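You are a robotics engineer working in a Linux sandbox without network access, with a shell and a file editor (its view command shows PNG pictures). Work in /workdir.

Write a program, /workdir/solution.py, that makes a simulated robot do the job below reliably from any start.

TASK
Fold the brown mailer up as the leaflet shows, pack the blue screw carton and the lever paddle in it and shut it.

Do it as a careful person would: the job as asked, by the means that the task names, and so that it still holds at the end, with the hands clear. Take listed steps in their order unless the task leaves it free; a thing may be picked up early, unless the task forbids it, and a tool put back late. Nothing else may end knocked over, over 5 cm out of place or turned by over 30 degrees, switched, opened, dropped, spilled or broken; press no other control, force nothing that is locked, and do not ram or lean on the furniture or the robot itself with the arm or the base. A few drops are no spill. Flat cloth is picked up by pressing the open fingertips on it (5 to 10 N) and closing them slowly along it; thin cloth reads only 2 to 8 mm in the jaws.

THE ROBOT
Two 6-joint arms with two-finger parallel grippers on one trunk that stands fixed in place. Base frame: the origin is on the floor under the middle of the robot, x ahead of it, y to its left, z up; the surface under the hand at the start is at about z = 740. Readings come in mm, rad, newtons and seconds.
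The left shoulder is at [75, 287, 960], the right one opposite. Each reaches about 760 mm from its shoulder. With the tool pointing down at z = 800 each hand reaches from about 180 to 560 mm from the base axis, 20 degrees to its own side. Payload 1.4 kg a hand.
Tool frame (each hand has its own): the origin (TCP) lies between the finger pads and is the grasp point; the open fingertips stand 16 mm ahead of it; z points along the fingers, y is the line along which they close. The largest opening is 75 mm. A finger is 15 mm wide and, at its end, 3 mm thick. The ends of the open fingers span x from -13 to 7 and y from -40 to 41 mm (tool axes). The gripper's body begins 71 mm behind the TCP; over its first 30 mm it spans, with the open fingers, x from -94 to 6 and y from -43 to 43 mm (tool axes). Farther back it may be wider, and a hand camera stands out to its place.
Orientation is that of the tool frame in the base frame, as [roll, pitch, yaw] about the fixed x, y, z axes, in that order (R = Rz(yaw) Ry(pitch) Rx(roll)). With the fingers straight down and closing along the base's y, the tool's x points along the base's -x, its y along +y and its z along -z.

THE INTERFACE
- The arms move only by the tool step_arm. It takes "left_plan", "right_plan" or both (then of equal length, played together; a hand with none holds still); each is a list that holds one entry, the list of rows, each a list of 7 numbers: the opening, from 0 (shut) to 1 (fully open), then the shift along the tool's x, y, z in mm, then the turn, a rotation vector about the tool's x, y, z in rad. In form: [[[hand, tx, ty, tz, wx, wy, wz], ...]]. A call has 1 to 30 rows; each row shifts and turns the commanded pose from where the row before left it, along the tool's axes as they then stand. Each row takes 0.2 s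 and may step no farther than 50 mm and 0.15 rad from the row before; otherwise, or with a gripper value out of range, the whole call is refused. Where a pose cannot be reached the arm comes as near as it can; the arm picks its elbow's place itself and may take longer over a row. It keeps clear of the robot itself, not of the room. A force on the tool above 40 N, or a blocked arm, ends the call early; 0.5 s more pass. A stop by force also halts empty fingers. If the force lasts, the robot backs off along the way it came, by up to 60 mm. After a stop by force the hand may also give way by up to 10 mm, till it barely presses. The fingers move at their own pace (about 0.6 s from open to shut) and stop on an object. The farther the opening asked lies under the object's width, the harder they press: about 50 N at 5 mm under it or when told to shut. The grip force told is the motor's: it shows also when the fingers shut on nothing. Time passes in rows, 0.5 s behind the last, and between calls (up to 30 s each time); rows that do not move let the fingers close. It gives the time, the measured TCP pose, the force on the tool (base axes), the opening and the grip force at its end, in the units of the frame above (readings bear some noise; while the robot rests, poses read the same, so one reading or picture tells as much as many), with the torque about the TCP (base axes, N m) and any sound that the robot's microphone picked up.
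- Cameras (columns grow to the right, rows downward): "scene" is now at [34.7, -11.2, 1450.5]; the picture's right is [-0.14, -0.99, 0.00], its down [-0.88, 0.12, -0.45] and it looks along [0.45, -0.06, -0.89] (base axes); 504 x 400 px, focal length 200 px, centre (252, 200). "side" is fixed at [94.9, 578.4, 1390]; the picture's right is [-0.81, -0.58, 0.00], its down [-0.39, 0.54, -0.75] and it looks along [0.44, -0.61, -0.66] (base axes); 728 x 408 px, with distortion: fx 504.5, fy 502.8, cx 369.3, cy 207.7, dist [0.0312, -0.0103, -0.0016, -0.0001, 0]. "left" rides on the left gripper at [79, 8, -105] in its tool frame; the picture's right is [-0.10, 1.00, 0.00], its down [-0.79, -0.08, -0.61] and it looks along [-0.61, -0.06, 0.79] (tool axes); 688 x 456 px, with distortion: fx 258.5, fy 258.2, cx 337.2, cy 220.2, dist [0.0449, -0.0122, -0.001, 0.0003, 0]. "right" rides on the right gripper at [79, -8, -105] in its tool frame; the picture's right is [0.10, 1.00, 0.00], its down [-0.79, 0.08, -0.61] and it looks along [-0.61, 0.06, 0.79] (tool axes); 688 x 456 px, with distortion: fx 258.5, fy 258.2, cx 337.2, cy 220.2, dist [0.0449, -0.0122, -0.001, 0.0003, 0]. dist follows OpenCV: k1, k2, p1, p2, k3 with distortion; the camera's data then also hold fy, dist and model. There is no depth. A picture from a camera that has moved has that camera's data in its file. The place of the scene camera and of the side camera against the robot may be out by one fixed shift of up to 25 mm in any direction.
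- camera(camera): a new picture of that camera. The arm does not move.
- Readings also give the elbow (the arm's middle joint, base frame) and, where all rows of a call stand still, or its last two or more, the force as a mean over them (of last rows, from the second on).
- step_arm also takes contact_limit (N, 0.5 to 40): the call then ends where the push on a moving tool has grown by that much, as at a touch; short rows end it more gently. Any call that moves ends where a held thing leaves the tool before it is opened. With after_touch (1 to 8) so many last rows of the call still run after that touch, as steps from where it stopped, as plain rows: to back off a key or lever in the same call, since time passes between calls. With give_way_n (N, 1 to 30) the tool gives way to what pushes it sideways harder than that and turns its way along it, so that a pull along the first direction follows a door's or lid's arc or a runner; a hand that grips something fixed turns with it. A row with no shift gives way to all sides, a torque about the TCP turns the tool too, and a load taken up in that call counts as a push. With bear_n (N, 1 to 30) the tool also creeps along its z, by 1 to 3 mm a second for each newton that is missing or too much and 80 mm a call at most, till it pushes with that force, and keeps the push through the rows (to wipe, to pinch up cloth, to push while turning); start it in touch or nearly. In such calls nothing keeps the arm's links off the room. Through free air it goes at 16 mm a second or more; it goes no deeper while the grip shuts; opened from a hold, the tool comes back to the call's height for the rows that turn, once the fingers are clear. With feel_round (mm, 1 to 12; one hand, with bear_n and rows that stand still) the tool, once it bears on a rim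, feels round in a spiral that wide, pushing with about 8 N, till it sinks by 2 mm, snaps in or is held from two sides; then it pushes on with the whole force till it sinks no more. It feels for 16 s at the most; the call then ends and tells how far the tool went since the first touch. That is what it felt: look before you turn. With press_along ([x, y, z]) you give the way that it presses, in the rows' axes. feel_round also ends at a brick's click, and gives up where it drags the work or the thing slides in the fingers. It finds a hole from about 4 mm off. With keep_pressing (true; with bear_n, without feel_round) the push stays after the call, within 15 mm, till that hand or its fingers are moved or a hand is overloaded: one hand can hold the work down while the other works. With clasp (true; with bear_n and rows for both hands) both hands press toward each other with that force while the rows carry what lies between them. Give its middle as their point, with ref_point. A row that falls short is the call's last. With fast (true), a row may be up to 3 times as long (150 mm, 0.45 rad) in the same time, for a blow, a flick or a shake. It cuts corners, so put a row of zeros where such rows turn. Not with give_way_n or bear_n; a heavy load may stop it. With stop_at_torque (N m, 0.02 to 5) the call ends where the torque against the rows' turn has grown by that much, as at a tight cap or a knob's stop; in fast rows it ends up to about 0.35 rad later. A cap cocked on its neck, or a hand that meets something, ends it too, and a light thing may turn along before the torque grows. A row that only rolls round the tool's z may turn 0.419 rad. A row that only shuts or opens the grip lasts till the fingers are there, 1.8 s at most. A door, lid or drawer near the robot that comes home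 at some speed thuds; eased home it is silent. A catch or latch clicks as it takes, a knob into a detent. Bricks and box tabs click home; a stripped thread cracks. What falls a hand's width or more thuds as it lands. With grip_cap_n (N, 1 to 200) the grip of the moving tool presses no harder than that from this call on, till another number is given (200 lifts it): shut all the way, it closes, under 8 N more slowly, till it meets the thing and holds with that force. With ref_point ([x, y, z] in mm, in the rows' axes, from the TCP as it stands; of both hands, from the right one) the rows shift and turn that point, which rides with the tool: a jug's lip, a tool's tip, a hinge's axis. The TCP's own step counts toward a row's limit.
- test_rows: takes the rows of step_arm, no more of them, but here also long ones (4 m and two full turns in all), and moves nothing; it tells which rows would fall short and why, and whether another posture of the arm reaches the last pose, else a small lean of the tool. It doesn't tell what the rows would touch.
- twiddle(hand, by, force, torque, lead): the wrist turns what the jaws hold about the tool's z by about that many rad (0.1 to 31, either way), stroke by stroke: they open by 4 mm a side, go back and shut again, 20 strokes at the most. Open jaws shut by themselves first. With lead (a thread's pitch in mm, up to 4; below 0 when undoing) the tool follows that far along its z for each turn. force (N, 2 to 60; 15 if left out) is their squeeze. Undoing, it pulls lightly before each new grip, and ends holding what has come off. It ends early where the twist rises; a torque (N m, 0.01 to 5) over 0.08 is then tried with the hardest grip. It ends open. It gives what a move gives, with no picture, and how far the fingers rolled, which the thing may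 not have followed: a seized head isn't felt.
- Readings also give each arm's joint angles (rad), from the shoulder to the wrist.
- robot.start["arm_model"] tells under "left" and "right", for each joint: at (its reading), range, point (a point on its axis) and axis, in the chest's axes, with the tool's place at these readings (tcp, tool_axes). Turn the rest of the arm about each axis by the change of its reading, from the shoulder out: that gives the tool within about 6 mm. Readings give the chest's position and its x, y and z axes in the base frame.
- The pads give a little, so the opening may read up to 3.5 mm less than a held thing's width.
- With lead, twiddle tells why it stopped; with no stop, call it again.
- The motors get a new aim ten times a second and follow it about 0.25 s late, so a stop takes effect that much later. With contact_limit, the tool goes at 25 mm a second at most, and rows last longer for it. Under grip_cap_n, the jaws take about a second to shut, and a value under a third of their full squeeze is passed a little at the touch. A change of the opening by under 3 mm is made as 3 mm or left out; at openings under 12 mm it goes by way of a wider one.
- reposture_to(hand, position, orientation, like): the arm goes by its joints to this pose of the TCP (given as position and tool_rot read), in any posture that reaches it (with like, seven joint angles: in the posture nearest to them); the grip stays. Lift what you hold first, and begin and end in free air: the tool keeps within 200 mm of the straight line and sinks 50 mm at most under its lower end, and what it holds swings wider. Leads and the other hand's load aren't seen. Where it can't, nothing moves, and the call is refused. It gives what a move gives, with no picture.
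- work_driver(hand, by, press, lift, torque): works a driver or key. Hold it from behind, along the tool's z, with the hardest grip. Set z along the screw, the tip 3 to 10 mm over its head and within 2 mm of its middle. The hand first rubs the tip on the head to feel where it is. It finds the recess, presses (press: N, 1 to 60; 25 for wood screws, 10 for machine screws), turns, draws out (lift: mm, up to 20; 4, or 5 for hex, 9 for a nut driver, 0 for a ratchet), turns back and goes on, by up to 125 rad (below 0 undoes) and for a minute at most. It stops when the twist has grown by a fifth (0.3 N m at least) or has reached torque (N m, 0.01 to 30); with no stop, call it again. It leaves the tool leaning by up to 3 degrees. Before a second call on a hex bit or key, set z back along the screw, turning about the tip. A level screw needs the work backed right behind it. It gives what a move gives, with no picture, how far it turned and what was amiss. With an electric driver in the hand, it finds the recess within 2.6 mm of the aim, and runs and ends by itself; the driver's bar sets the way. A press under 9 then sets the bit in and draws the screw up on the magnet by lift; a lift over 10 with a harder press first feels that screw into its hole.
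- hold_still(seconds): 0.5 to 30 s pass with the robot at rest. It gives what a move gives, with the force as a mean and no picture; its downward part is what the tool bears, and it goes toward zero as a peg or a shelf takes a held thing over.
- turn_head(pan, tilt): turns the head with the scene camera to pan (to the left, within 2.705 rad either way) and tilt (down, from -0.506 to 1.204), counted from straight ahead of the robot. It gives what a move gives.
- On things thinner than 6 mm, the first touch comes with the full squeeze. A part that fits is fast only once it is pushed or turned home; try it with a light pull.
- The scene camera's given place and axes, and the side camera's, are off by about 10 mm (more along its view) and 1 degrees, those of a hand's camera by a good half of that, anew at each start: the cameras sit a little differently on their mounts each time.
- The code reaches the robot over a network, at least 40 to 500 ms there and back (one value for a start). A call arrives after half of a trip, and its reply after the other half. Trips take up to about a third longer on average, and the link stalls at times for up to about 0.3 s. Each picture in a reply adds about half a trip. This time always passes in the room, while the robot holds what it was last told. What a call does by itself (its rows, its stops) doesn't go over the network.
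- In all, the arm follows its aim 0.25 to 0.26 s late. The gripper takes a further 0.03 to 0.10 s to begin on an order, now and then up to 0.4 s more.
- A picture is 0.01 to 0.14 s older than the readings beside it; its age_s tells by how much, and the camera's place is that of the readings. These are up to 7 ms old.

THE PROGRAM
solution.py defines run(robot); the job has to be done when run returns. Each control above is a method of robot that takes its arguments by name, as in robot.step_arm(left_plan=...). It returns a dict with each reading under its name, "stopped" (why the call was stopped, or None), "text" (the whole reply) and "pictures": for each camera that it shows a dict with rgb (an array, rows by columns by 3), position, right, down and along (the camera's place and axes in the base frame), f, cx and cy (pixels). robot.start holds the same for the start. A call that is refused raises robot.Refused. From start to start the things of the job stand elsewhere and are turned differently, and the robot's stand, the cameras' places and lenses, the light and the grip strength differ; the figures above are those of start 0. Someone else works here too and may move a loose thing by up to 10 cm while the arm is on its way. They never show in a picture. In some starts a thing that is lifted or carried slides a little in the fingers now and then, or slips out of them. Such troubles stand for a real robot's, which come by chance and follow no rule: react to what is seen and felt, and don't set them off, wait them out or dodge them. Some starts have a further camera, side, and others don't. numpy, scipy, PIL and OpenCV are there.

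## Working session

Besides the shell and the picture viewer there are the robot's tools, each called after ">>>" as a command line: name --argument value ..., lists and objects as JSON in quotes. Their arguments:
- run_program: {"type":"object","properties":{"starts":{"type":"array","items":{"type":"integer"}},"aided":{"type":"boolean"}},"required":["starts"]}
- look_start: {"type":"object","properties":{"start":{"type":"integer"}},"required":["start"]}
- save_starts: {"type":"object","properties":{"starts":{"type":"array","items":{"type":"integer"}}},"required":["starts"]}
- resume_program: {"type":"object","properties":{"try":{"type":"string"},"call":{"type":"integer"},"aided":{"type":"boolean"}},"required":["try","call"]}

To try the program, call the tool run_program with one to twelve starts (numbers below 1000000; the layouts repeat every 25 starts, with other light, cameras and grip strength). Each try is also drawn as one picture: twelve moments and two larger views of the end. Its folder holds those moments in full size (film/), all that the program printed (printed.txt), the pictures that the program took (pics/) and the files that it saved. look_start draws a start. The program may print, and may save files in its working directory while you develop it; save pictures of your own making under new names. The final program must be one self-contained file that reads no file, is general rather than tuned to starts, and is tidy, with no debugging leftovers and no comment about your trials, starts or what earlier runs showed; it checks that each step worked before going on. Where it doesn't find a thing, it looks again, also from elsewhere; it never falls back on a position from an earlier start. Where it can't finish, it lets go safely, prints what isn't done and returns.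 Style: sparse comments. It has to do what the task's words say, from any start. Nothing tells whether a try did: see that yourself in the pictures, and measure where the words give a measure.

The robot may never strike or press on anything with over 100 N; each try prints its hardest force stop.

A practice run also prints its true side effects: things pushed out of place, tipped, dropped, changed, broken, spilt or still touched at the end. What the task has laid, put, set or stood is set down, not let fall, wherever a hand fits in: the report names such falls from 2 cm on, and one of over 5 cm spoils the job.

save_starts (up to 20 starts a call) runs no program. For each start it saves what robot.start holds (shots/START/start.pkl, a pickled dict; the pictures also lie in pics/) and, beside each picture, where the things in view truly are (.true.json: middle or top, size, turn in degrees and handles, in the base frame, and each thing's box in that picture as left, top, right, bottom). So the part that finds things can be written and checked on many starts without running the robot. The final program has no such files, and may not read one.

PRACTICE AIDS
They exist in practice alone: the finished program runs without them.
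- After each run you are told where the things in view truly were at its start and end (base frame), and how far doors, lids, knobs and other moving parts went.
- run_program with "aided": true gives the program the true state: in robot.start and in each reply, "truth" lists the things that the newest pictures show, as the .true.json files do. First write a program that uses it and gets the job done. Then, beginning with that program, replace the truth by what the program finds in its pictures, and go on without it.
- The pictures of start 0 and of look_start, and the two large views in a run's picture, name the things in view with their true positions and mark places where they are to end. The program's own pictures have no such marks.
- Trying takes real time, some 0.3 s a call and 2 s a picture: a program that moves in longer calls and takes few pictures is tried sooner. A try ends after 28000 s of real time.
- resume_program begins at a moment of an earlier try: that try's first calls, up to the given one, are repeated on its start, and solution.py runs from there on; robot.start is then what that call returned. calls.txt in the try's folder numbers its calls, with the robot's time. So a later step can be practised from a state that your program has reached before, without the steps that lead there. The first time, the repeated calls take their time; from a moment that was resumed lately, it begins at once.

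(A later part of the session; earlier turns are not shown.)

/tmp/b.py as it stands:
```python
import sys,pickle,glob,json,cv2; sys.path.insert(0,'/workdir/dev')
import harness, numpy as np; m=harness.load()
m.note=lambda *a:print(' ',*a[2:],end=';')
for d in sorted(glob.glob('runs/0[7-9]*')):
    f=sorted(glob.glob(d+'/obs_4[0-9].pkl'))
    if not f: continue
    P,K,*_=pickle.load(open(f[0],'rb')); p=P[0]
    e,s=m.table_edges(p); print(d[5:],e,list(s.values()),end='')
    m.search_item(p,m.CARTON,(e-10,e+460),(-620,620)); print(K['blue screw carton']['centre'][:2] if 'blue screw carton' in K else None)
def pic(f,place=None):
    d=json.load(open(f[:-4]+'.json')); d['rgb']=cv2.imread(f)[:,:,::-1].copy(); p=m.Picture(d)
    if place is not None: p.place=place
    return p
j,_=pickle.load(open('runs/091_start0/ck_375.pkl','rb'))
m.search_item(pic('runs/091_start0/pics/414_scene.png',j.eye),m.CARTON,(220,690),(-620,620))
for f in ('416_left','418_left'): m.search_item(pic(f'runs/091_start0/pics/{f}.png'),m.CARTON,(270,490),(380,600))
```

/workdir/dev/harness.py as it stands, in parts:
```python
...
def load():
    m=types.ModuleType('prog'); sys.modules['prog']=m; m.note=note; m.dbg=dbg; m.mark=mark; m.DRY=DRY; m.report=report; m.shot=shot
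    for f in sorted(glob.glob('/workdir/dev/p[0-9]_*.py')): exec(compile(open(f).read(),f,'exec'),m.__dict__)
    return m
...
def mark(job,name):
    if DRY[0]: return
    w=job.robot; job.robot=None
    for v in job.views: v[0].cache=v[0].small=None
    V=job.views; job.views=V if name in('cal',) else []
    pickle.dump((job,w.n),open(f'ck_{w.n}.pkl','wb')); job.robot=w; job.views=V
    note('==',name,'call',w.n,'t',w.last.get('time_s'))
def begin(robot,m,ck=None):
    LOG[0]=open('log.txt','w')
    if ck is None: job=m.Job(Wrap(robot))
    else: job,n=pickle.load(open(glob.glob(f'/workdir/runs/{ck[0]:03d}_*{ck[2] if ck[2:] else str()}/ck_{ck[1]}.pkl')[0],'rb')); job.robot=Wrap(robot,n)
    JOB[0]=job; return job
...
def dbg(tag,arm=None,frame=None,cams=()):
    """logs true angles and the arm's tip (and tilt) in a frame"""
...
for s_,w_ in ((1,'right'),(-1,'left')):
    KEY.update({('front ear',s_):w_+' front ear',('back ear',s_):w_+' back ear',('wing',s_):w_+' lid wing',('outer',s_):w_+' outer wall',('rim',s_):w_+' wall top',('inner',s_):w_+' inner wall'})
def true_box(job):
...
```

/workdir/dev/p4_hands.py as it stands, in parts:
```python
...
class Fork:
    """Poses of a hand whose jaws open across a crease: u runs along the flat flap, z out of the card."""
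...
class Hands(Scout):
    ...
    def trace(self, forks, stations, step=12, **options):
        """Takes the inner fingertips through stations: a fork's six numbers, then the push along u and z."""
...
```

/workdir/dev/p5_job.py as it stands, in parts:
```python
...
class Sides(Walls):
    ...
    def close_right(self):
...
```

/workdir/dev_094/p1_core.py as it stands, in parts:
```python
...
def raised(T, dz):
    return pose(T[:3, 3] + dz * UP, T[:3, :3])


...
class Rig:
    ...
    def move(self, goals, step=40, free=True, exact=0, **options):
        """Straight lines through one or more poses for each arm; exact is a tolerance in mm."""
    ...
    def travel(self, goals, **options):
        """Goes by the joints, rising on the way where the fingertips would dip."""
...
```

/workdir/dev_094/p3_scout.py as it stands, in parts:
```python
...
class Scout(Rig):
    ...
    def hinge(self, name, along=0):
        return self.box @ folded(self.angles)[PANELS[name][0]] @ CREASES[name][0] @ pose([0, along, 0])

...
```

View /workdir/v/t.png

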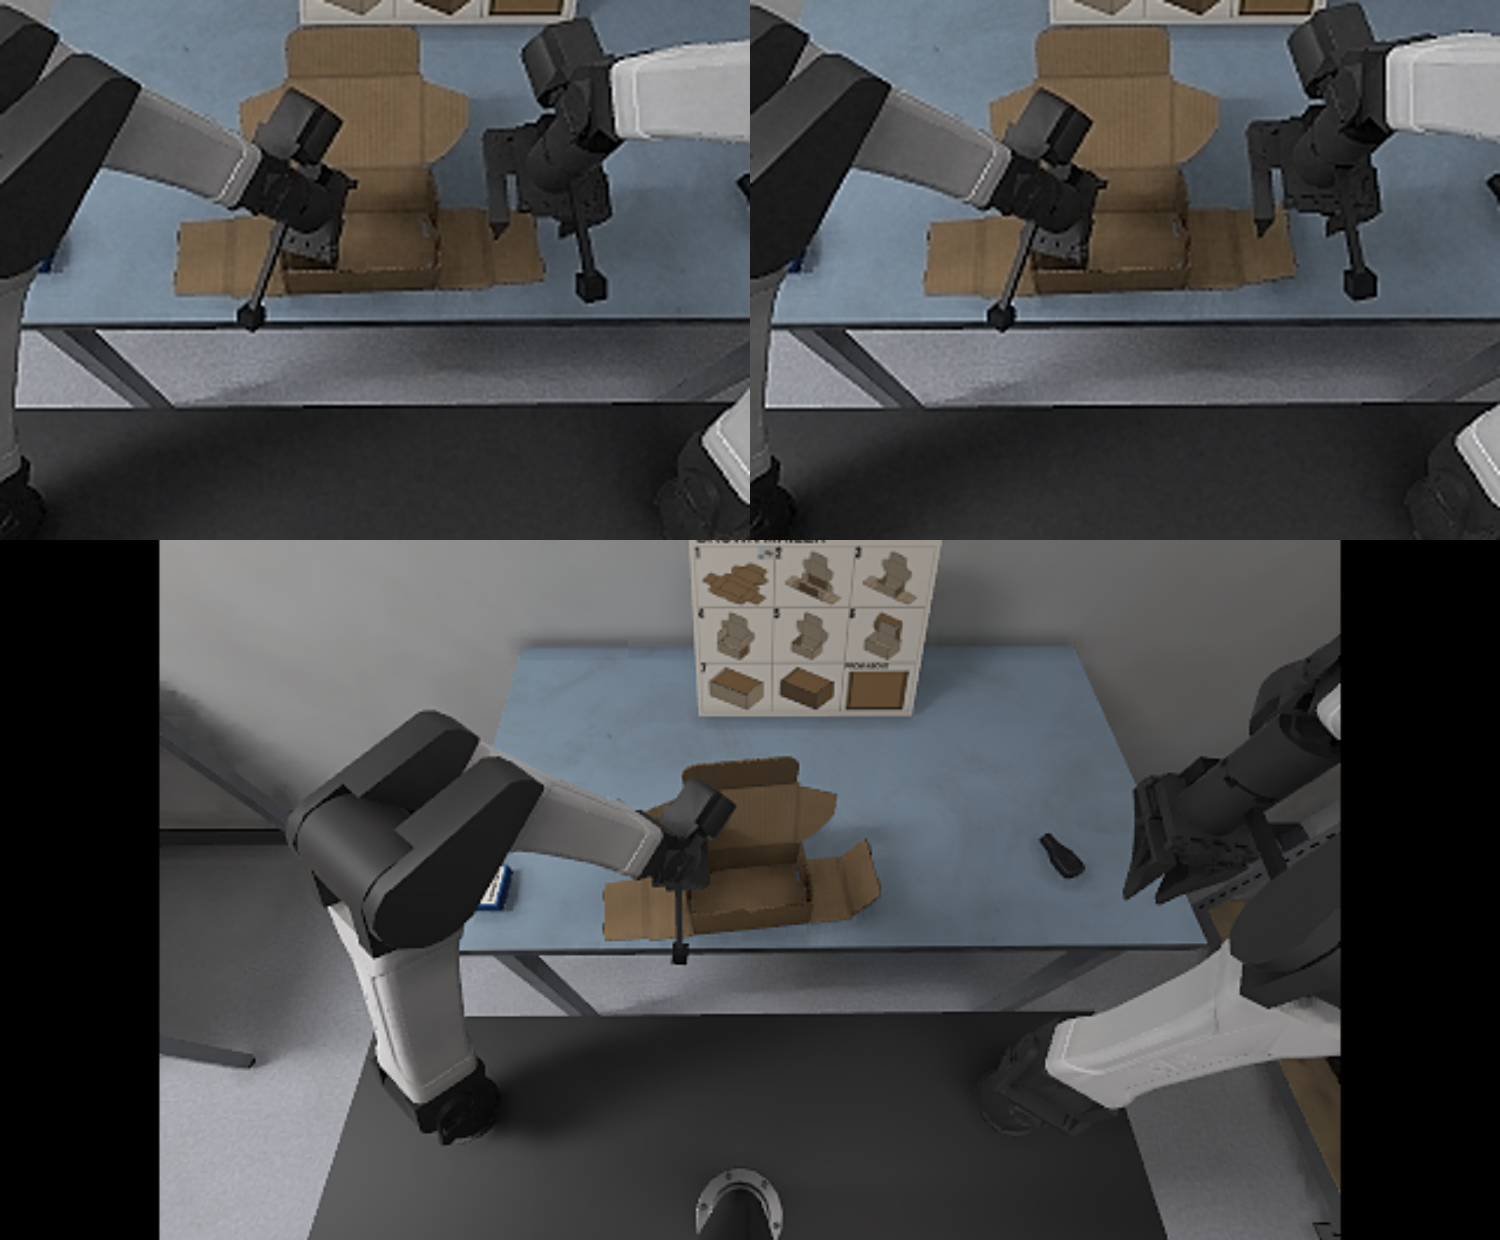

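```bash
cd /workdir; for r in 097_start3 097_start7 095_start8 097_start14 094_start11 094_start10; do echo == $r; grep -E "^#[0-9]+ (over|in|press [0-9]+ [0-9]+ [0-9]+ [0-9]+ 200|pinched side|shut) " runs/$r/log.txt | sed 's/wall top/rim/g; s/| box [-0-9 ]*|//; s/ 200 / /' | cut -c1-125 | head -${N:-27}; done
```

```text
== 097_start3
#305 over  Rfe=90 Rinner=76 Router=90 Rrim=15 | tip -18 28 67 off -5 -2 1 F -7 12 -7 o50 g0
#306 in  Rinner=123 | tip -24 36 26 off -9 3 5 F -6 9 -13 o50 g1
#307 press 12 0 0 50   | tip -23 35 24 off 1 -1 0 F -3 5 -21 o50 g0
#308 press 16 0 0 66  Rinner=111 Router=81 Rrim=12 | tip -19 34 23 off 4 -0 2 F -1 3 -26 o66 g2
#309 press 20 4 0 66   | tip -20 35 23 off -1 0 2 F -10 10 -29 o67 g2
#310 press 23 11 0 66  Router=83 | tip -22 35 23 off 1 0 3 F -17 11 -32 o67 g6
#311 press 23 11 0 66  Rbe=93 Rfe=93 Rinner=98 Router=90 Rrim=18 | tip -34 35 24 off -10 0 4 F -11 8 -30 o67 g5
#312 press 20 5 4 50  Rbe=90 Rfe=90 Rinner=117 Rrim=2 | tip -26 33 20 off 8 -3 -2 F -2 1 -29 o61 g54
#315 pinched side wall | box -3 -6 -1 tilt 3 | back=81 Rbe=86 Rfe=86 Rinner=106 Router=66 Rrim=7 | tip 88 30 25 off -2 -1 0 F
#333 over  Rfe=88 Rinner=97 Router=84 Rrim=9 | tip -16 23 60 off -4 -7 -6 F -5 11 -6 o50 g0
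#334 in  Rinner=127 Router=88 Rrim=11 | tip -21 32 25 off -6 -1 4 F -4 11 -14 o50 g1
#335 press 12 0 0 50   | tip -21 31 23 off -0 -1 1 F -1 6 -22 o51 g2
#336 press 16 0 0 66  Rinner=110 Router=80 Rrim=13 | tip -20 31 22 off 2 -0 1 F 2 2 -25 o66 g2
#337 press 20 4 0 66  Rrim=15 | tip -20 31 22 off 1 0 2 F -8 9 -28 o66 g2
#338 press 23 11 0 66  Rbe=93 Rfe=91 Rinner=103 Router=90 Rrim=17 | tip -34 31 22 off -12 -0 3 F -10 8 -30 o66 g4
#339 press 23 11 0 66  Rinner=101 Rrim=20 | tip -34 31 22 off 2 0 2 F -16 9 -32 o67 g6
#340 press 20 5 4 50  Rbe=91 Rinner=122 Rrim=4 | tip -24 28 19 off 10 -3 -0 F -3 2 -30 o59 g48
#343 pinched side wall | box -5 -2 -1 tilt 2 | back=81 Rbe=88 Rfe=86 Rinner=105 Router=66 Rrim=9 | tip 85 31 24 off -5 -0 1 F
#361 over  Rfe=88 Rinner=98 Router=81 Rrim=9 | tip -14 25 60 off -1 -5 -5 F -6 14 -6 o51 g1
#362 in  Lbe=85 Rbe=89 Rinner=127 Router=88 Rrim=11 | tip -21 41 27 off -6 8 6 F -3 7 -10 o50 g0
#363 press 12 0 0 50  Rinner=126 Rrim=13 | tip -22 39 25 off -1 -2 0 F -1 4 -21 o51 g1
#364 press 16 0 0 66  Rinner=107 Router=79 | tip -17 38 22 off 4 -0 0 F -1 3 -24 o67 g2
#365 press 20 4 0 66   | tip -17 40 23 off 1 1 3 F -9 12 -28 o67 g4
#366 press 23 11 0 66  Rinner=109 Router=85 Rrim=19 | tip -27 39 23 off -7 -0 3 F -12 12 -30 o67 g4
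#367 press 23 11 0 66  Rbe=93 Rfe=92 Rinner=111 Router=90 Rrim=21 | tip -34 40 23 off -5 1 3 F -13 11 -30 o67 g5
#372 press 20 5 4 50  Rbe=90 Rfe=90 Rinner=117 Rrim=29 | tip -19 38 20 off 15 -2 -1 F -2 3 -28 o49 g3
#376 pinched side wall  back=84 Rinner=123 Rrim=56 | tip 89 32 23 off -1 1 -2 F 6 -9 8 o8 g55
== 097_start7
#270 over  Rbe=90 Rfe=90 Rinner=36 Router=90 Rrim=48 | tip -10 32 67 off 3 2 2 F -11 16 -8 o50 g0
#271 in  Rinner=90 Rrim=55 | tip -16 37 23 off -1 4 2 F -8 9 -13 o50 g0
#272 press 12 0 0 50  Rinner=86 Rrim=58 | tip -15 36 21 off 1 -1 -0 F -4 6 -23 o50 g1
#273 press 16 0 0 66  Rinner=70 Router=86 Rrim=65 | tip -19 35 20 off -5 -1 2 F -0 3 -27 o66 g0
#274 press 20 4 0 66  Rinner=64 Rrim=70 | tip -23 35 20 off -2 -0 2 F -10 9 -32 o66 g2
#275 press 23 11 0 66  Rinner=55 Router=87 Rrim=81 | tip -27 36 20 off -2 1 2 F -17 9 -34 o67 g5
#276 press 23 11 0 66   | tip -28 35 19 off 2 -0 2 F -19 10 -35 o67 g4
#277 press 20 5 4 50  Rbe=94 Rfe=92 Rinner=49 Router=90 Rrim=92 | tip -23 34 16 off 5 -1 -0 F -1 2 -31 o50 g0
#281 pinched side wall  back=83 Rbe=90 Rfe=90 Rinner=110 Rrim=70 | tip 91 32 22 off 1 1 1 F 5 -6 4 o8 g59
#291 pinched side wall  front=88 | tip 89 -3 26 off -1 -3 -4 F -3 5 -6 o9 g35
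#314 over  Lbe=90 Lfe=90 Linner=56 Louter=90 Lrim=24 | tip -19 -33 71 off -6 -3 5 F -7 -8 -4 o51 g0
#315 in  Linner=118 Louter=87 Lrim=20 | tip -21 -31 21 off -6 2 0 F -7 -8 -9 o50 g1
#316 press 12 0 0 50   | tip -20 -31 20 off 1 0 1 F -3 -5 -19 o50 g1
#317 press 16 0 0 66  Lbe=88 Lfe=88 Linner=100 Louter=77 | tip -16 -29 17 off 5 1 -0 F 2 -1 -22 o67 g2
#318 press 20 4 0 66   | tip -15 -30 16 off 1 -0 2 F -9 -7 -25 o67 g4
#319 press 23 11 0 66  Lbe=90 Lfe=90 Linner=101 Louter=90 Lrim=13 | tip -34 -31 20 off -17 -1 6 F -9 -6 -26 o67 g3
#320 press 23 11 0 66  Linner=93 Lrim=24 | tip -35 -31 19 off 1 -0 2 F -14 -5 -27 o67 g6
#321 press 20 5 4 50  Linner=118 Louter=84 Lrim=11 | tip -18 -28 14 off 18 3 -2 F -2 1 -27 o60 g58
#323 pinched side wall  Lbe=88 Lfe=88 Linner=98 Louter=70 | tip -85 35 22 off 5 4 3 F -9 -6 7 o64 g59
#332 pinched side wall   | tip 88 -0 27 off -1 -0 -3 F -1 -1 -5 o9 g39
#339 over  Lfe=89 Linner=85 Louter=85 | tip -16 -25 62 off -3 5 -4 F -7 -8 -4 o50 g0
#340 in  Linner=118 Louter=87 Lrim=20 | tip -20 -28 20 off -5 5 -1 F -9 -9 -11 o50 g1
#341 press 12 0 0 50   | tip -20 -27 18 off -1 1 1 F -5 -6 -18 o50 g1
#342 press 16 0 0 66  Linner=99 Louter=77 | tip -14 -27 16 off 6 1 -0 F 1 -0 -22 o67 g1
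#343 press 20 4 0 66  Lrim=22 | tip -15 -27 16 off 0 -0 2 F -9 -8 -25 o67 g3
#344 press 23 11 0 66  Lbe=90 Louter=90 Lrim=15 | tip -35 -28 19 off -17 -1 6 F -9 -7 -27 o67 g2
#345 press 23 11 0 66  Linner=95 Lrim=27 | tip -35 -28 18 off 2 -0 1 F -14 -5 -26 o67 g5
== 095_start8
#281 over  Rfe=90 Rinner=58 Router=90 Rrim=34 | tip -21 36 73 off -9 6 7 F -6 4 -4 o50 g1
#282 in  Rinner=105 | tip -22 40 30 off -7 7 9 F -11 10 -11 o50 g2
#283 press 12 0 0 50  Rrim=36 | tip -23 39 28 off -1 -1 1 F -5 6 -19 o50 g1
#284 press 16 0 0 66  Rinner=84 Router=85 Rrim=40 | tip -27 38 27 off -4 -2 1 F 0 3 -22 o66 g1
#285 press 20 4 0 66  Rinner=77 Rrim=47 | tip -29 38 27 off -2 1 2 F -9 9 -26 o67 g3
#286 press 23 11 0 66  Rinner=61 Router=90 Rrim=66 | tip -39 38 26 off -7 0 2 F -12 7 -24 o67 g5
#287 press 23 11 0 66  Rinner=59 | tip -38 38 25 off 3 0 1 F -17 7 -29 o67 g6
#292 press 20 5 4 50  Rinner=78 Rrim=70 | tip -25 37 20 off 13 -2 -2 F 0 1 -24 o50 g4
#295 pinched side wall | box -10 -12 2 tilt 1 | back=83 Lbe=91 Rbe=90 Rinner=112 | tip 80 30 23 off -10 -1 -2 F 8 -8 12 o9 g2
#300 pinched side wall | box -17 -6 2 tilt 2 |  | tip 74 37 25 off -17 6 9 F 7 -6 8 o9 g28
#305 pinched side wall | box -18 -8 2 tilt 2 | Rinner=104 Rrim=77 | tip 72 36 23 off -18 5 6 F 11 -8 10 o8 g55
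#315 pinched side wall  front=88 Lbe=91 | tip 86 -5 16 off -3 -5 -14 F 3 -4 1 o9 g31
#340 over  Lfe=90 Linner=55 Louter=90 Lrim=32 | tip -22 -27 68 off -9 3 3 F -7 -8 -6 o50 g0
#341 in  Linner=108 Louter=88 | tip -24 -27 22 off -9 6 1 F -7 -9 -12 o50 g2
#342 press 12 0 0 50   | tip -21 -25 19 off 3 2 -0 F -4 -6 -19 o50 g1
#343 press 16 0 0 66  Lbe=88 Lfe=88 Linner=84 Louter=79 Lrim=38 | tip -18 -24 18 off 4 1 1 F -3 -4 -23 o66 g1
#344 press 20 4 0 66  Linner=81 Lrim=41 | tip -21 -24 19 off -3 -0 3 F -10 -8 -27 o66 g3
#349 press 23 11 0 66  Linner=79 Louter=90 Lrim=34 | tip -35 -25 21 off -12 -1 5 F -9 -6 -28 o66 g2
#350 press 23 11 0 66  Lbe=90 Lfe=90 Linner=66 Lrim=47 | tip -36 -27 21 off 1 -2 3 F -14 -6 -27 o67 g4
#351 press 20 5 4 50  Linner=80 Lrim=38 | tip -29 -24 17 off 7 3 -2 F 1 2 -28 o64 g46
#353 pinched side wall  Lbe=88 Lfe=88 Linner=115 Louter=79 Lrim=6 | tip -74 30 24 off 17 -1 2 F -11 -4 6 o61 g54
#362 pinched side wall  Rinner=92 | tip 91 -1 26 off 2 -1 -4 F -2 3 -3 o9 g35
#369 over  Lfe=88 Linner=86 Louter=79 Lrim=27 | tip -15 -22 57 off -2 8 -9 F -8 -6 -0 o50 g0
#370 in  back=89 Linner=104 Louter=88 Lrim=36 | tip -24 -28 22 off -9 5 1 F -8 -10 -12 o50 g1
#371 press 12 0 0 50  Linner=101 Lrim=41 | tip -23 -26 20 off 1 2 -0 F -4 -6 -19 o50 g0
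#372 press 16 0 0 66  Linner=76 Louter=80 Lrim=46 | tip -23 -24 18 off -0 2 1 F 1 -2 -22 o66 g2
#373 press 20 4 0 66  Linner=74 Lrim=50 | tip -25 -25 19 off -1 -1 3 F -9 -7 -27 o66 g2
== 097_start14
#282 over  Rbe=90 Rfe=90 Rinner=52 Router=90 Rrim=40 | tip -18 27 66 off -5 -3 0 F -6 8 -7 o50 g0
#283 in  Rinner=101 Rrim=43 | tip -18 32 23 off -3 -1 2 F -6 7 -12 o50 g1
#284 press 12 0 0 50   | tip -18 31 21 off 1 -1 1 F -3 4 -20 o50 g0
#285 press 16 0 0 66  Rinner=87 Router=84 Rrim=45 | tip -18 29 20 off -0 -2 1 F -2 4 -24 o66 g1
#286 press 20 4 0 66  Rinner=84 Rrim=47 | tip -21 29 20 off -2 -0 2 F -9 9 -27 o66 g2
#287 press 23 11 0 66  front=88 Rinner=61 Router=88 Rrim=81 | tip -30 29 17 off -7 0 0 F -12 6 -26 o67 g5
#288 press 23 11 0 66   | tip -30 29 15 off 2 -1 1 F -16 7 -30 o67 g6
#289 press 20 5 4 50  Rinner=67 | tip -18 27 12 off 12 -2 -1 F -3 1 -27 o50 g4
#293 pinched side wall | box -6 2 -0 tilt 1 | back=83 Lbe=86 Rinner=108 Router=90 Rrim=72 | tip 86 34 19 off -4 3 2 F 5 -6 6 
#302 pinched side wall   | tip 91 -2 29 off 1 -2 -1 F -1 -0 -5 o9 g25
#324 over  Lbe=90 Lfe=90 Linner=55 Louter=90 Lrim=27 | tip -20 -34 70 off -7 -4 4 F -8 -7 -3 o50 g0
#325 in  Linner=114 Louter=86 Lrim=24 | tip -21 -33 24 off -6 -0 3 F -10 -9 -11 o51 g2
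#326 press 12 0 0 50   | tip -19 -33 22 off 1 0 1 F -5 -6 -18 o50 g0
#327 press 16 0 0 66  Lbe=88 Lfe=88 Linner=95 Louter=78 Lrim=26 | tip -14 -33 20 off 5 0 1 F -2 -2 -23 o66 g1
#328 press 20 4 0 66   | tip -15 -32 20 off -1 1 2 F -12 -11 -26 o67 g4
#329 press 23 11 0 66  Linner=92 Louter=89 Lrim=22 | tip -33 -33 23 off -15 -0 5 F -13 -9 -29 o66 g2
#330 press 23 11 0 66  Lbe=90 Lfe=90 Linner=87 Lrim=28 | tip -34 -33 22 off 1 -0 1 F -18 -8 -27 o67 g3
#331 press 20 5 4 50  Linner=111 | tip -21 -32 20 off 13 1 0 F -2 -1 -27 o50 g3
#333 pinched side wall  Linner=124 Lrim=55 | tip -88 34 27 off 2 3 3 F -7 -6 7 o8 g60
== 094_start11
#277 over  Rbe=90 Rfe=90 Rinner=81 Router=90 Rrim=14 | tip -19 22 62 off -6 -8 -4 F -5 14 -6 o50 g0
#278 in  Rinner=119 | tip -18 27 22 off -9 -6 1 F -4 14 -16 o67 g3
#279 press 12 0 0 66   | tip -17 26 20 off 1 -1 1 F -2 8 -21 o66 g2
#280 press 20 4 0 66   | tip -19 24 20 off -1 -1 2 F -4 3 -29 o67 g2
#281 press 23 11 0 66  Rinner=106 Rrim=29 | tip -22 26 19 off -1 1 2 F -14 9 -30 o67 g4
#282 press 23 11 0 66  Rinner=74 Rrim=66 | tip -25 26 18 off -1 0 1 F -15 9 -29 o67 g5
#283 press 20 5 4 50  Rinner=79 | tip -18 24 16 off 8 -2 1 F -4 5 -29 o50 g2
#286 shut | box -5 -1 2 tilt 1 | back=83 Lbe=82 Rinner=111 Rrim=69 | tip -8 30 18 off -5 -1 -1 F 7 -6 7 o8 g59
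#296 pinched side wall  front=88 | tip 93 -3 26 off 4 -3 -4 F 1 4 -4 o9 g34
#321 over  Lbe=90 Lfe=90 Linner=71 Louter=90 Lrim=18 | tip -20 -29 67 off -7 1 1 F -11 -5 -4 o50 g1
#322 in  Lfe=87 Linner=104 Louter=65 Lrim=13 | tip -3 -28 17 off 6 5 -4 F -14 -10 -11 o66 g2
#323 press 12 0 0 66  Lbe=88 | tip -1 -25 14 off 1 2 -0 F -7 -6 -21 o66 g1
#324 press 20 4 0 66   | tip -2 -25 13 off -0 1 1 F -13 -7 -29 o66 g3
#325 press 23 11 0 66  Lbe=92 Lfe=91 | tip -5 -25 13 off -0 -0 2 F -20 -8 -32 o66 g6
#326 press 23 11 0 66  Lbe=95 Lfe=94 Linner=102 Lrim=15 | tip -6 -25 13 off 1 -0 3 F -20 -9 -33 o66 g6
#327 press 20 5 4 50  back=88 | tip 1 -23 10 off 7 2 -1 F -6 -4 -29 o65 g58
#329 shut  Lbe=87 Lfe=87 Louter=68 Lrim=9 | tip -7 -30 18 off -4 1 4 F -13 -14 -7 o64 g57
#334 shut  Lrim=10 | tip -5 -30 16 off -2 1 6 F -13 -12 -10 o64 g58
#339 shut  Linner=106 | tip -3 -32 16 off -0 -1 7 F -15 -13 -10 o64 g58
#344 shut  Linner=106 | tip -3 -32 16 off -0 -1 6 F -16 -13 -9 o64 g58
#349 shut  Linner=106 Lrim=11 | tip -3 -33 16 off -0 -2 6 F -14 -12 -8 o64 g58
#361 pinched side wall   | tip 92 -3 26 off 3 -3 -4 F 1 2 -4 o9 g38
#368 over  Lbe=89 Lfe=89 Linner=94 Louter=84 Lrim=10 | tip -16 -24 61 off -3 6 -5 F -9 -6 -4 o50 g1
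#369 in  Lfe=87 Linner=105 Louter=64 Lrim=13 | tip -2 -24 15 off 7 9 -6 F -16 -13 -13 o66 g1
#370 press 12 0 0 66   | tip -0 -23 14 off 1 1 1 F -8 -8 -21 o66 g0
#371 press 20 4 0 66   | tip -2 -22 13 off -1 1 2 F -12 -8 -30 o66 g3
#372 press 23 11 0 66  Lfe=89 | tip -5 -22 13 off -1 1 2 F -20 -9 -33 o67 g5
== 094_start10
#299 over  Rbe=90 Rfe=90 Rinner=72 Router=90 Rrim=16 | tip -19 28 69 off -6 -2 3 F -8 9 -8 o50 g0
#300 in  Rinner=120 | tip -17 34 24 off -8 1 3 F -8 8 -11 o66 g1
#301 press 12 0 0 66   | tip -17 33 22 off -0 -1 1 F -3 5 -20 o66 g1
#302 press 20 4 0 66   | tip -19 32 20 off -1 -1 1 F -10 8 -27 o66 g2
#303 press 23 11 0 66  Rinner=107 Rrim=28 | tip -22 31 18 off -0 -1 0 F -18 7 -30 o66 g5
#304 press 23 11 0 66  Rinner=74 Rrim=66 | tip -26 31 17 off -3 0 2 F -16 6 -30 o67 g6
#305 press 20 5 4 50  Rinner=78 | tip -18 31 15 off 8 -0 1 F -4 2 -28 o50 g2
#308 shut  back=83 Rinner=117 Rrim=63 | tip -6 30 20 off -3 -1 1 F 6 -5 9 o8 g31
#313 shut | box -6 1 1 tilt 1 | Rinner=111 Rrim=69 | tip -10 35 18 off -7 4 6 F -5 11 -6 o8 g52
#318 shut | box -6 1 1 tilt 1 | back=88 Rinner=100 Rrim=81 | tip -8 34 17 off -5 3 6 F 5 -5 7 o9 g53
#326 pinched side wall  front=88 | tip 88 -0 27 off -1 -0 -3 F 3 -2 -4 o9 g32
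#351 over  Lbe=90 Lfe=90 Linner=62 Louter=90 Lrim=28 | tip -20 -29 68 off -7 1 2 F -8 -10 -5 o50 g1
#352 in  Linner=105 Louter=86 Lrim=25 | tip -18 -28 24 off -9 5 3 F -10 -12 -14 o66 g2
#353 press 12 0 0 66  Lrim=28 | tip -15 -27 22 off 2 1 0 F -5 -8 -20 o66 g2
#354 press 20 4 0 66  Linner=57 Louter=89 Lrim=91 | tip -29 -26 17 off -13 1 -2 F -5 -6 -19 o66 g0
#355 press 23 11 0 66  Lbe=92 | tip -35 -26 17 off -3 1 3 F -17 -9 -31 o67 g5
#356 press 23 11 0 66   | tip -34 -26 17 off 3 0 2 F -20 -9 -30 o67 g6
#357 press 20 5 4 50  Lrim=95 | tip -20 -25 15 off 14 0 1 F -5 -4 -30 o50 g1
#363 shut  Lbe=90 Linner=101 Lrim=80 | tip -3 -31 17 off 0 0 -1 F 6 4 6 o9 g53
```

```bash
cd /workdir; cat exp_latch.py | head -40; sed -n 1,110p dev/p2_see.py
```

```text
import sys; sys.path.insert(0,'/workdir/dev')
from harness import *
m=load(); globals().update({k:v for k,v in m.__dict__.items() if k[0]!='_'})
def latch(self, arm, fork):
    outward, clicks = fork.frame[:3, 0], self.clicks
    mark(self,'latch')
    def log(tag):
        P=inv(fork.frame)@arm.tip(); F=fork.frame[:3,:3].T@(np.linalg.solve(arm.jacobian(arm.q,m.TIP)[1].T,arm.lag()*m.STIFFNESS*1000))[:3]
        o,r,i=true('Router'),true('Rwall top'),true('Rinner'); A=np.radians(np.cumsum([o,r,i])); L=np.array([65.2,6.8,65.3])
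        D=turn_of(fork(0,0,0,0,49)[:3,:3].T@arm.tip()[:3,:3])
        note(self.robot.n,tag,'|',o,r,i,'tab %.2f %.2f'%(L@np.cos(A),1.5+L@np.sin(A)),'f/b',true('front'),true('back'),'ears',true('Rfe'),true('Rbe'),'| tip',np.round(P[:3,3]),'rot',np.round(np.degrees(D)),'F',np.round(F),'o',arm.opening,'g',self.robot.last['right_grip_force'])
    def press(weight, inward, tips, opening, cap=200):
        T=arm.tip()
        T = pose(T[:3, 3] - 2.5 * UP + 0.2 * (tips - inward) * outward, T[:3, :3])
        force = -weight * UP - inward * outward
        self.follow({arm: [T]}, push={arm: np.r_[force + tips * outward, np.cross(T[:3, :3] @ RAIL, force)]}, grips={arm: [opening / 75]}, grip_cap_n=cap, rest=2)
        self.look(); log(f'press {weight} {inward} {tips} {opening} {cap}')
    for load in PREBEND: press(*load)
    for k in range(3):
        u, _, z = apply(inv(fork.frame), arm.tip()[:3, 3]); wide = max(arm.opening, 26)
        self.trace(arm, fork, [(u - wide / 2, z, 0, wide, 49, 33, 0, -8), (u - wide / 2, z + 5, 0, wide, 47, 33, 0, 0), (-10, z + 3, 0, 14, 46, 31, 0, 0)], step=6, grip_cap_n=200)
        self.look(); log('drawn')
        seq=[[(10,2,3,14),(18,4,4,14),(18,4,4,0,3),(18,4,4,0,7),(18,4,4,0,14),(18,4,4,0,24),(18,4,4,0,40)],
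             [(0,0,0,11),(8,0,0,11),(18,4,0,11),(24,8,0,11)],
             [(0,0,0,10),(8,0,0,10),(18,4,0,10),(24,8,0,10)]][k]
        for load in seq:
            if self.clicks == clicks: press(*load)
        if self.clicks > clicks: return True
m.Sides.latch=latch
@guard
def run(robot):
    j=begin(robot,m,(86,248,17)); j.close_right()


# ---------------------------------------------------------------- the mailer's panels
# The mailer's frame: origin under the middle of its floor, x to its right, y toward the lid.

HALF_DEPTH = 56.5


def mirrored(half):
    return half + [(-x, y) for x, y in half[::-1]]


def panel_table():
    """For each panel: its parent, a point on its crease, the way it points when flat, its outline."""
    panels = {
        "floor": (None, (0, 0), 0, mirrored([(93.2, -56.5), (93.2, 56.5)])),
        "front": ("floor", (0, -56.5), -90, mirrored([(3, -111.5), (8, -115), (10, -121.4), (90, -121.4), (90, -56.5)])),
        "back": ("floor", (0, 56.5), 90, mirrored([(90, 56.5), (90, 121.4)])),
        "lid": ("back", (0, 121.4), 90, mirrored([(82.3, 121.4), (82.3, 231.1)])),
        "tuck": ("lid", (0, 231.1), 90, mirrored([(77, 231.1), (77, 270), (71.5, 283.5), (58, 289.5)])),
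    }
    ear = [(90, 59.5), (141, 59.5), (141, 104), (120, 117.5), (90, 118.5)]
    wing = [(82.3, 124), (100, 129.5), (110, 137), (125, 153), (138, 170), (138, 204), (82.3, 223)]
    inner = [(165.2, 54), (227.5, 51), (227.5, 41), (230.3, 39), (230.3, 21), (227.5, 19)]
    for s in (1, -1):
        for name, parent, (x, y), shape in (
                ("front ear", "front", (90, -89), [(x, -y) for x, y in ear]), ("back ear", "back", (90, 89), ear),
                ("wing", "lid", (82.3, 187), wing),
                ("outer", "floor", (93.2, 0), [(93.2, -58), (158.4, -58), (158.4, 58), (93.2, 58)]),
                ("rim", ("outer", s), (158.4, 0), [(158.4, -54.4), (165.2, -54.3), (165.2, 54.3), (158.4, 54.4)]),
                ("inner", ("rim", s), (165.2, 0), inner + [(x, -y) for x, y in inner[::-1]])):
            panels[name, s] = (parent, (s * x, y), 90 - 90 * s, [(s * x, y) for x, y in shape])
    return panels


PANELS = panel_table()


def crease(name):
    """A crease's frame on the flat blank: x points along the flap, z up, the origin in mid card."""
    _, (x, y), way, _ = PANELS[name]
    return pose([x, y, CARD / 2], about(UP, way))


CREASES = {name: (crease(name), inv(crease(name))) for name in PANELS}


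def folded(angles):
    """Where each panel is, in the mailer's frame, for these crease angles."""
    places = {None: np.eye(4)}
    for name, (parent, *_) in PANELS.items():
        c, s = np.cos(np.radians(angles.get(name, 0))), np.sin(np.radians(angles.get(name, 0)))
        there, back = CREASES[name]
        places[name] = places[parent] @ there @ np.array([[c, 0, -s, 0], [0, 1, 0, 0], [s, 0, c, 0], [0, 0, 0, 1]]) @ back
    del places[None]
    return places


def lineage(name):
    return [name, *lineage(PANELS[name][0])] if name else []


def edge_samples():
    """Points in mid card along all outlines: their panel, place and direction."""
    rows = []
    for k, shape in enumerate(OUTLINES):
        for a, b in zip(shape, np.roll(shape, -1, 0)):
            count = int(np.linalg.norm(b - a) / 5)
            rows += [(k, a + (b - a) * (i + 0.5) / count, unit(b - a)) for i in range(count)]
    return map(np.array, zip(*rows))


def flat_map():
    """Which panel lies at each half millimetre of the flat blank."""
    labels = np.full((1200, 1200), 255, np.uint8)
    for k, shape in enumerate(OUTLINES):
        cv2.fillPoly(labels, [np.round((shape[:, :2] + 300) * 32).astype(np.int32)], k, shift=4)
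    return labels


NAMES = list(PANELS)
OUTLINES = [np.array([(x, y, CARD / 2) for x, y in PANELS[name][3]]) for name in NAMES]
OWNER, EDGE_POINTS, EDGE_WAYS = edge_samples()
FLAT_MAP = flat_map()


def placed(box, angles):
    return box @ np.array(list(folded(angles).values()))


def first_hit(places, eye, rays):
    """How many of its own lengths each ray goes before it meets card."""
    depth = np.full(len(rays), np.inf)
    for k, T in enumerate(places):
        origin, way = apply(inv(T), eye), rays @ T[:3, :3]
        for z in (0, CARD):
            s = (z - origin[2]) / np.where(np.abs(way[:, 2]) < 1e-6, 1e-6, way[:, 2])
            x, y = np.clip((origin[:2] + s[:, None] * way[:, :2] + 300) * 2 + 0.5, 0, 1199).astype(int).T
            depth = np.where((s > 0) & (FLAT_MAP[y, x] == k), np.minimum(depth, s), depth)
    return depth


def silhouette(places, eye):
    """The mailer's outline as seen from eye: points, their outward directions and their panels."""
    R, owner = np.tile(places[OWNER, :3, :3], (2, 1, 1)), np.tile(OWNER, 2)
    points = np.einsum("nij,nj->ni", R, np.tile(EDGE_POINTS, (2, 1))) + places[owner, :3, 3]
    out = unit(np.cross(points - eye, np.einsum("nij,nj->ni", R, np.r_[EDGE_WAYS, -EDGE_WAYS])))
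    points += R[:, :, 2] * np.sign((R[:, :, 2] * out).sum(1, keepdims=True)) * CARD / 2
    for step in (0.9, 6):
        free = np.isinf(first_hit(places, eye, points + step * out - eye))
```

```bash
cd /workdir; cat dev/p3_scout.py; python b.py 97_15 0-1 200 | head -40
```

```text
# ---------------------------------------------------------------- keeping track

# Where a hand looks from: the spot it looks at, its height, and the swing, lean and sway of its fingers.
STATIONS = [(-60, 110, 150, 0, 0, 0), (-40, 60, 110, 50, 5, -20), (0, 30, 130, 95, 10, 10), (0, -40, 70, 30, 25, 15),
            (-70, 0, 100, -20, -10, -10), (-30, 30, 140, -60, 10, 15), (20, 90, 90, -95, 20, -10), (-40, 120, 60, -20, 30, 0),
            (-90, 20, 60, -50, 5, 15)]


class Scout(Rig):
    """Knows where the mailer is and how its creases stand, and calibrates the arms and the scene camera on it."""

    def __init__(self, robot):
        super().__init__(robot)
        self.box = self.eye = self.edge = self.sides = None
        self.angles, self.slack = {}, set()
        self.views, self.tips, self.empty, self.places = [], {}, {}, {}

    def at(self, x, y, z, heading=0, pitch=0, roll=0):
        """A fingertip pose in the box's frame; heading counts from the direction of the lid."""
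        return self.box @ pose([x, y, z], facing(90 + heading, pitch, roll))

    def slant(self, spot, azimuth=0, lean=0, heading=0):
        """A fingertip pose in the box's frame, the fingers leant toward azimuth; both angles count left from the lid's way."""
        toward = about(UP, 90 + azimuth)
        return self.box @ pose(spot, toward @ about([0, -1, 0], lean) @ toward.T @ facing(90 + heading))

    def hinge(self, name, along=0):
        return self.box @ folded(self.angles)[PANELS[name][0]] @ CREASES[name][0] @ pose([0, along, 0])

    def parked(self, arm):
        return pose([270, arm.side * 450, 960], facing(arm.side * 10))

    def park(self, *arms):
        self.travel({arm: [arm.above(arm.goal, max(150, arm.goal[2, 3] - TABLE)), self.parked(arm)] for arm in arms or self.arms})

    def scene(self):
        picture = self.look()
        if self.eye is not None:
            picture.place = self.eye
        return picture

    def find_blank(self):
        self.park()
        for pan, tilt in ((0, 1.1), (0.25, 1.0), (-0.25, 1.0)):
            self.take(self.robot.turn_head(pan=pan, tilt=tilt))
            picture = self.look()
            blank = search_blank(picture)
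            if blank is not None:
                self.box = fit_mailer([picture], blank, {}, {}, 20, [0]).box
                return True

    def observe(self, loose=None, hands=()):
        """Updates the mailer's place and the loose creases, given with how many degrees each may be off; tells how far it had moved."""
        pictures, before = [self.scene(), *map(self.look, hands)], self.box
        free = {**dict.fromkeys(self.slack, 8), **(loose or {})}
        fits = [fit_mailer(pictures, *scan_mailer(pictures, self.box, self.angles, free, shift), free, 8, [0] + [1.5] * len(hands))
                for shift in (0.1, 6, 35)]
        fit = max(fits, key=lambda f: f.share - moved(before, f.box) / 2000)
        report(self, pictures, fit, loose)
        if fit.share < 0.2:
            raise Failed("the mailer is not in sight")
        self.box = fit.box
        self.angles.update({name: fit.angles[name] for name in loose or ()})
        return moved(before, self.box)

    def viewpoint(self, arm, target, height, swing, lean, sway):
        """A pose from which the hand's camera sees the target above its own fingers."""
        spot = target + height * UP
        for _ in range(4):
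            T = arm.leaning(spot, arm.bearing(spot) + arm.side * swing, lean, arm.side * sway)
            camera = T @ pose(-TIP) @ arm.mount
            ray = camera[:3, :3] @ [0, -0.3, 1]
            spot = spot + 0.8 * (target - camera[:3, 3] - ray * (target[2] - camera[2, 3]) / ray[2])
            spot[0] = max(spot[0], 260)
        return T

    def survey(self, arm):
        """One hand looks at the flat blank from several sides."""
        middle, pictures = apply(self.box, [0, 50, 0]), []
        for dx, dy, *station in STATIONS:
            self.travel({arm: self.viewpoint(arm, middle + [dx, arm.side * dy, 0], *station)}, grips={arm: [1]})
            pictures.append(self.look(arm))
        self.park(arm)
        starts, views = [self.box @ pose([x, y, 0]) for x in (-60, -30, 0, 30, 60) for y in (-60, -30, 0, 30, 60)], []
        blank = max((fit_mailer(pictures[:1], B, {}, {}, 20, [0], (30, 20, 12, 8, 4)) for B in starts), key=lambda f: f.share).box
        for picture in pictures:
            fit = fit_mailer([picture], blank, {}, {}, 0, [15], (30, 20, 12, 8, 4, 3, 3))
            if fit.share > 0.25:
                views.append((picture, inv(blank) @ fit.cameras[0], np.linalg.inv(fit.covariance[3:, 3:]), 0))
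        self.tips[arm] = fingertip_pixels(pictures)
        return views

    def calibrate(self):
        views = self.survey(self.left) + self.survey(self.right)
        if self.observe() > 3 or len(views) < 14 or any(tips is None for tips in self.tips.values()):
            return False
        (blank,), misfit = calibrate(self.arms, views, self.tips, [self.box])
        note("calibration", np.round(misfit, 1), *(np.round(a.cal, 1) for a in self.arms))
        picture = self.look()
        picture.place = blank @ inv(self.box) @ picture.place
        self.eye = picture.place = fit_mailer([picture], blank, {}, {}, 0, [12]).cameras[0]
        self.box, (self.edge, self.sides), self.views = blank, table_edges(picture), views
        for arm in self.arms:
            arm.goal = arm.tip()
        return True

    def find_item(self, item):
        """Looks for an item on the table: from the head, then from each hand."""
        self.park()
        bounds = (self.edge - 10, self.edge + 460), (-620, 620)
        place = search_item(self.scene(), item, *bounds)
        for arm in self.arms:
            for x, y in ((120, 450), (300, 380), (200, 150)):
                if place is None:
                    target = np.array([self.edge + x, arm.side * y, TABLE])
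                    self.travel({arm: self.viewpoint(arm, target, 260, 0, 10, 0)}, grips={arm: [1]})
                    place = search_item(self.look(arm), item, *bounds)
                    self.park(arm)
        if place is None:
            raise Failed(f"the {item.name} is not in sight")
        self.places[item.name] = place
        return place
== move the screw carton aside call 43 t 66.0
  [ 48 left hand out of reach, approached as far as the arm can : row 3 (row 3: the arm would meet the robot's body; short by 16.0 mm and 0.052 rad) ]
  [ 50 left hand out of reach, approached as far as the arm can : row 1 (row 1: the arm would meet the robot's body; short by 15.0 mm and 0.052 rad) ]
  [ 52 left hand out of reach, approached as far as the arm can : row 1 (row 1: the arm would meet the robot's body; short by 16.0 mm and 0.052 rad) ]
FAILED move the screw carton aside left hand out of reach, approached as far as the arm can: row 1 (row 1: the arm would meet the robot's body; short by 16.0 mm and 0.052 rad)
#59 obs err [ 0.1 -0. ] -0.0 moved [ 0.1 -0. ] -0.0 share 97  | 
== move the screw carton aside call 59 t 92.5
  [ 64 left hand out of reach, approached as far as the arm can : row 3 (row 3: the arm would meet the robot's body; short by 16.0 mm and 0.052 rad) ]
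  [ 66 left hand out of reach, approached as far as the arm can : row 1 (row 1: the arm would meet the robot's body; short by 17.0 mm and 0.07 rad) ]
  [ 68 left hand out of reach, approached as far as the arm can : row 1 (row 1: the arm would meet the robot's body; short by 16.0 mm and 0.07 rad) ]
FAILED move the screw carton aside left hand out of reach, approached as far as the arm can: row 1 (row 1: the arm would meet the robot's body; short by 16.0 mm and 0.07 rad)
#75 obs err [0.1 0. ] -0.0 moved [0. 0.] -0.0 share 96  | 
== move the screw carton aside call 75 t 112.8
  [ 80 left hand out of reach, approached as far as the arm can : row 3 (row 3: the arm would meet the robot's body; short by 15.0 mm and 0.052 rad) ]
  [ 82 left hand out of reach, approached as far as the arm can : row 1 (row 1: the arm would meet the robot's body; short by 15.0 mm and 0.052 rad) ]
  [ 84 left hand out of reach, approached as far as the arm can : row 1 (row 1: the arm would meet the robot's body; short by 15.0 mm and 0.052 rad) ]
FAILED move the screw carton aside left hand out of reach, approached as far as the arm can: row 1 (row 1: the arm would meet the robot's body; short by 15.0 mm and 0.052 rad)
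#91 obs err [0.1 0. ] 0.0 moved [-0. -0.] 0.0 share 97  | 
== move the screw carton aside call 91 t 133.2
  [ 96 left hand out of reach, approached as far as the arm can : row 3 (row 3: the arm would meet the robot's body; short by 15.0 mm and 0.052 rad) ]
  [ 98 left hand out of reach, approached as far as the arm can : row 1 (row 1: the arm would meet the robot's body; short by 16.0 mm and 0.052 rad) ]
  [ 100 left hand out of reach, approached as far as the arm can : row 1 (row 1: the arm would meet the robot's body; short by 16.0 mm and 0.052 rad) ]
FAILED move the screw carton aside left hand out of reach, approached as far as the arm can: row 1 (row 1: the arm would meet the robot's body; short by 16.0 mm and 0.052 rad)
#107 obs err [ 0. -0.] -0.0 moved [-0.  -0.1] -0.0 share 97  | 
== move the screw carton aside call 107 t 153.8
  [ 112 left hand out of reach, approached as far as the arm can : row 3 (row 3: the arm would meet the robot's body; short by 14.0 mm and 0.052 rad) ]
  [ 114 left hand out of reach, approached as far as the arm can : row 1 (row 1: the arm would meet the robot's body; short by 15.0 mm and 0.052 rad) ]
  [ 116 left hand out of reach, approached as far as the arm can : row 1 (row 1: the arm would meet the robot's body; short by 15.0 mm and 0.052 rad) ]
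FAILED move the screw carton aside left hand out of reach, approached as far as the arm can: row 1 (row 1: the arm would meet the robot's body; short by 15.0 mm and 0.052 rad)
#123 obs err [ 0. -0.] -0.0 moved [-0.  0.] -0.0 share 96  | 
Traceback (most recent call last):
  File "/workdir/dev/harness.py", line 71, in run
    try: f(robot)
         ~^^^^^^^
  File "solution.py", line 6, in run
    j=begin(robot,m); go(j)
                      ~~^^^
  File "/workdir/dev/harness.py", line 119, in go
    note('STEP',k); j.ensure(*step)
                    ~~~~~~~~^^^^^^^
```

```bash
cd /workdir; cat > solution.py <<'E'
import sys; sys.path.insert(0,'/workdir/dev')
from harness import *
m=load(); globals().update({k:v for k,v in m.__dict__.items() if k[0]!='_'})
def roll_side(self, arm):
    s = -arm.side
    fork = Fork(arm, self.hinge(("outer", s)), s)
    mark(self,'roll')
    start = fork(*ROLL[0][:6])
    self.travel({arm: raised(start, 85)}, grips={arm: [0]})
    self.move({arm: start}, step=15, free=False)
    dbg('start', arm, fork.frame,('scene','side'))
    R=np.array(ROLL[:5],float)
    S=[R[0],(R[0]+R[1])/2,R[1],R[2],(R[2]+R[3])/2,R[3],(R[3]+R[4])/2,R[4]]
    for a,b in zip(S,S[1:]):
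        self.trace([fork],[a,b]); dbg(f'st {b[:2]}',arm,fork.frame,('side',))
    raise RuntimeError
m.Sides.roll_side=roll_side
@guard
def run(robot):
    j=begin(robot,m,(97,285,10)); j.close_right()
E
```

```text
(no output)
```

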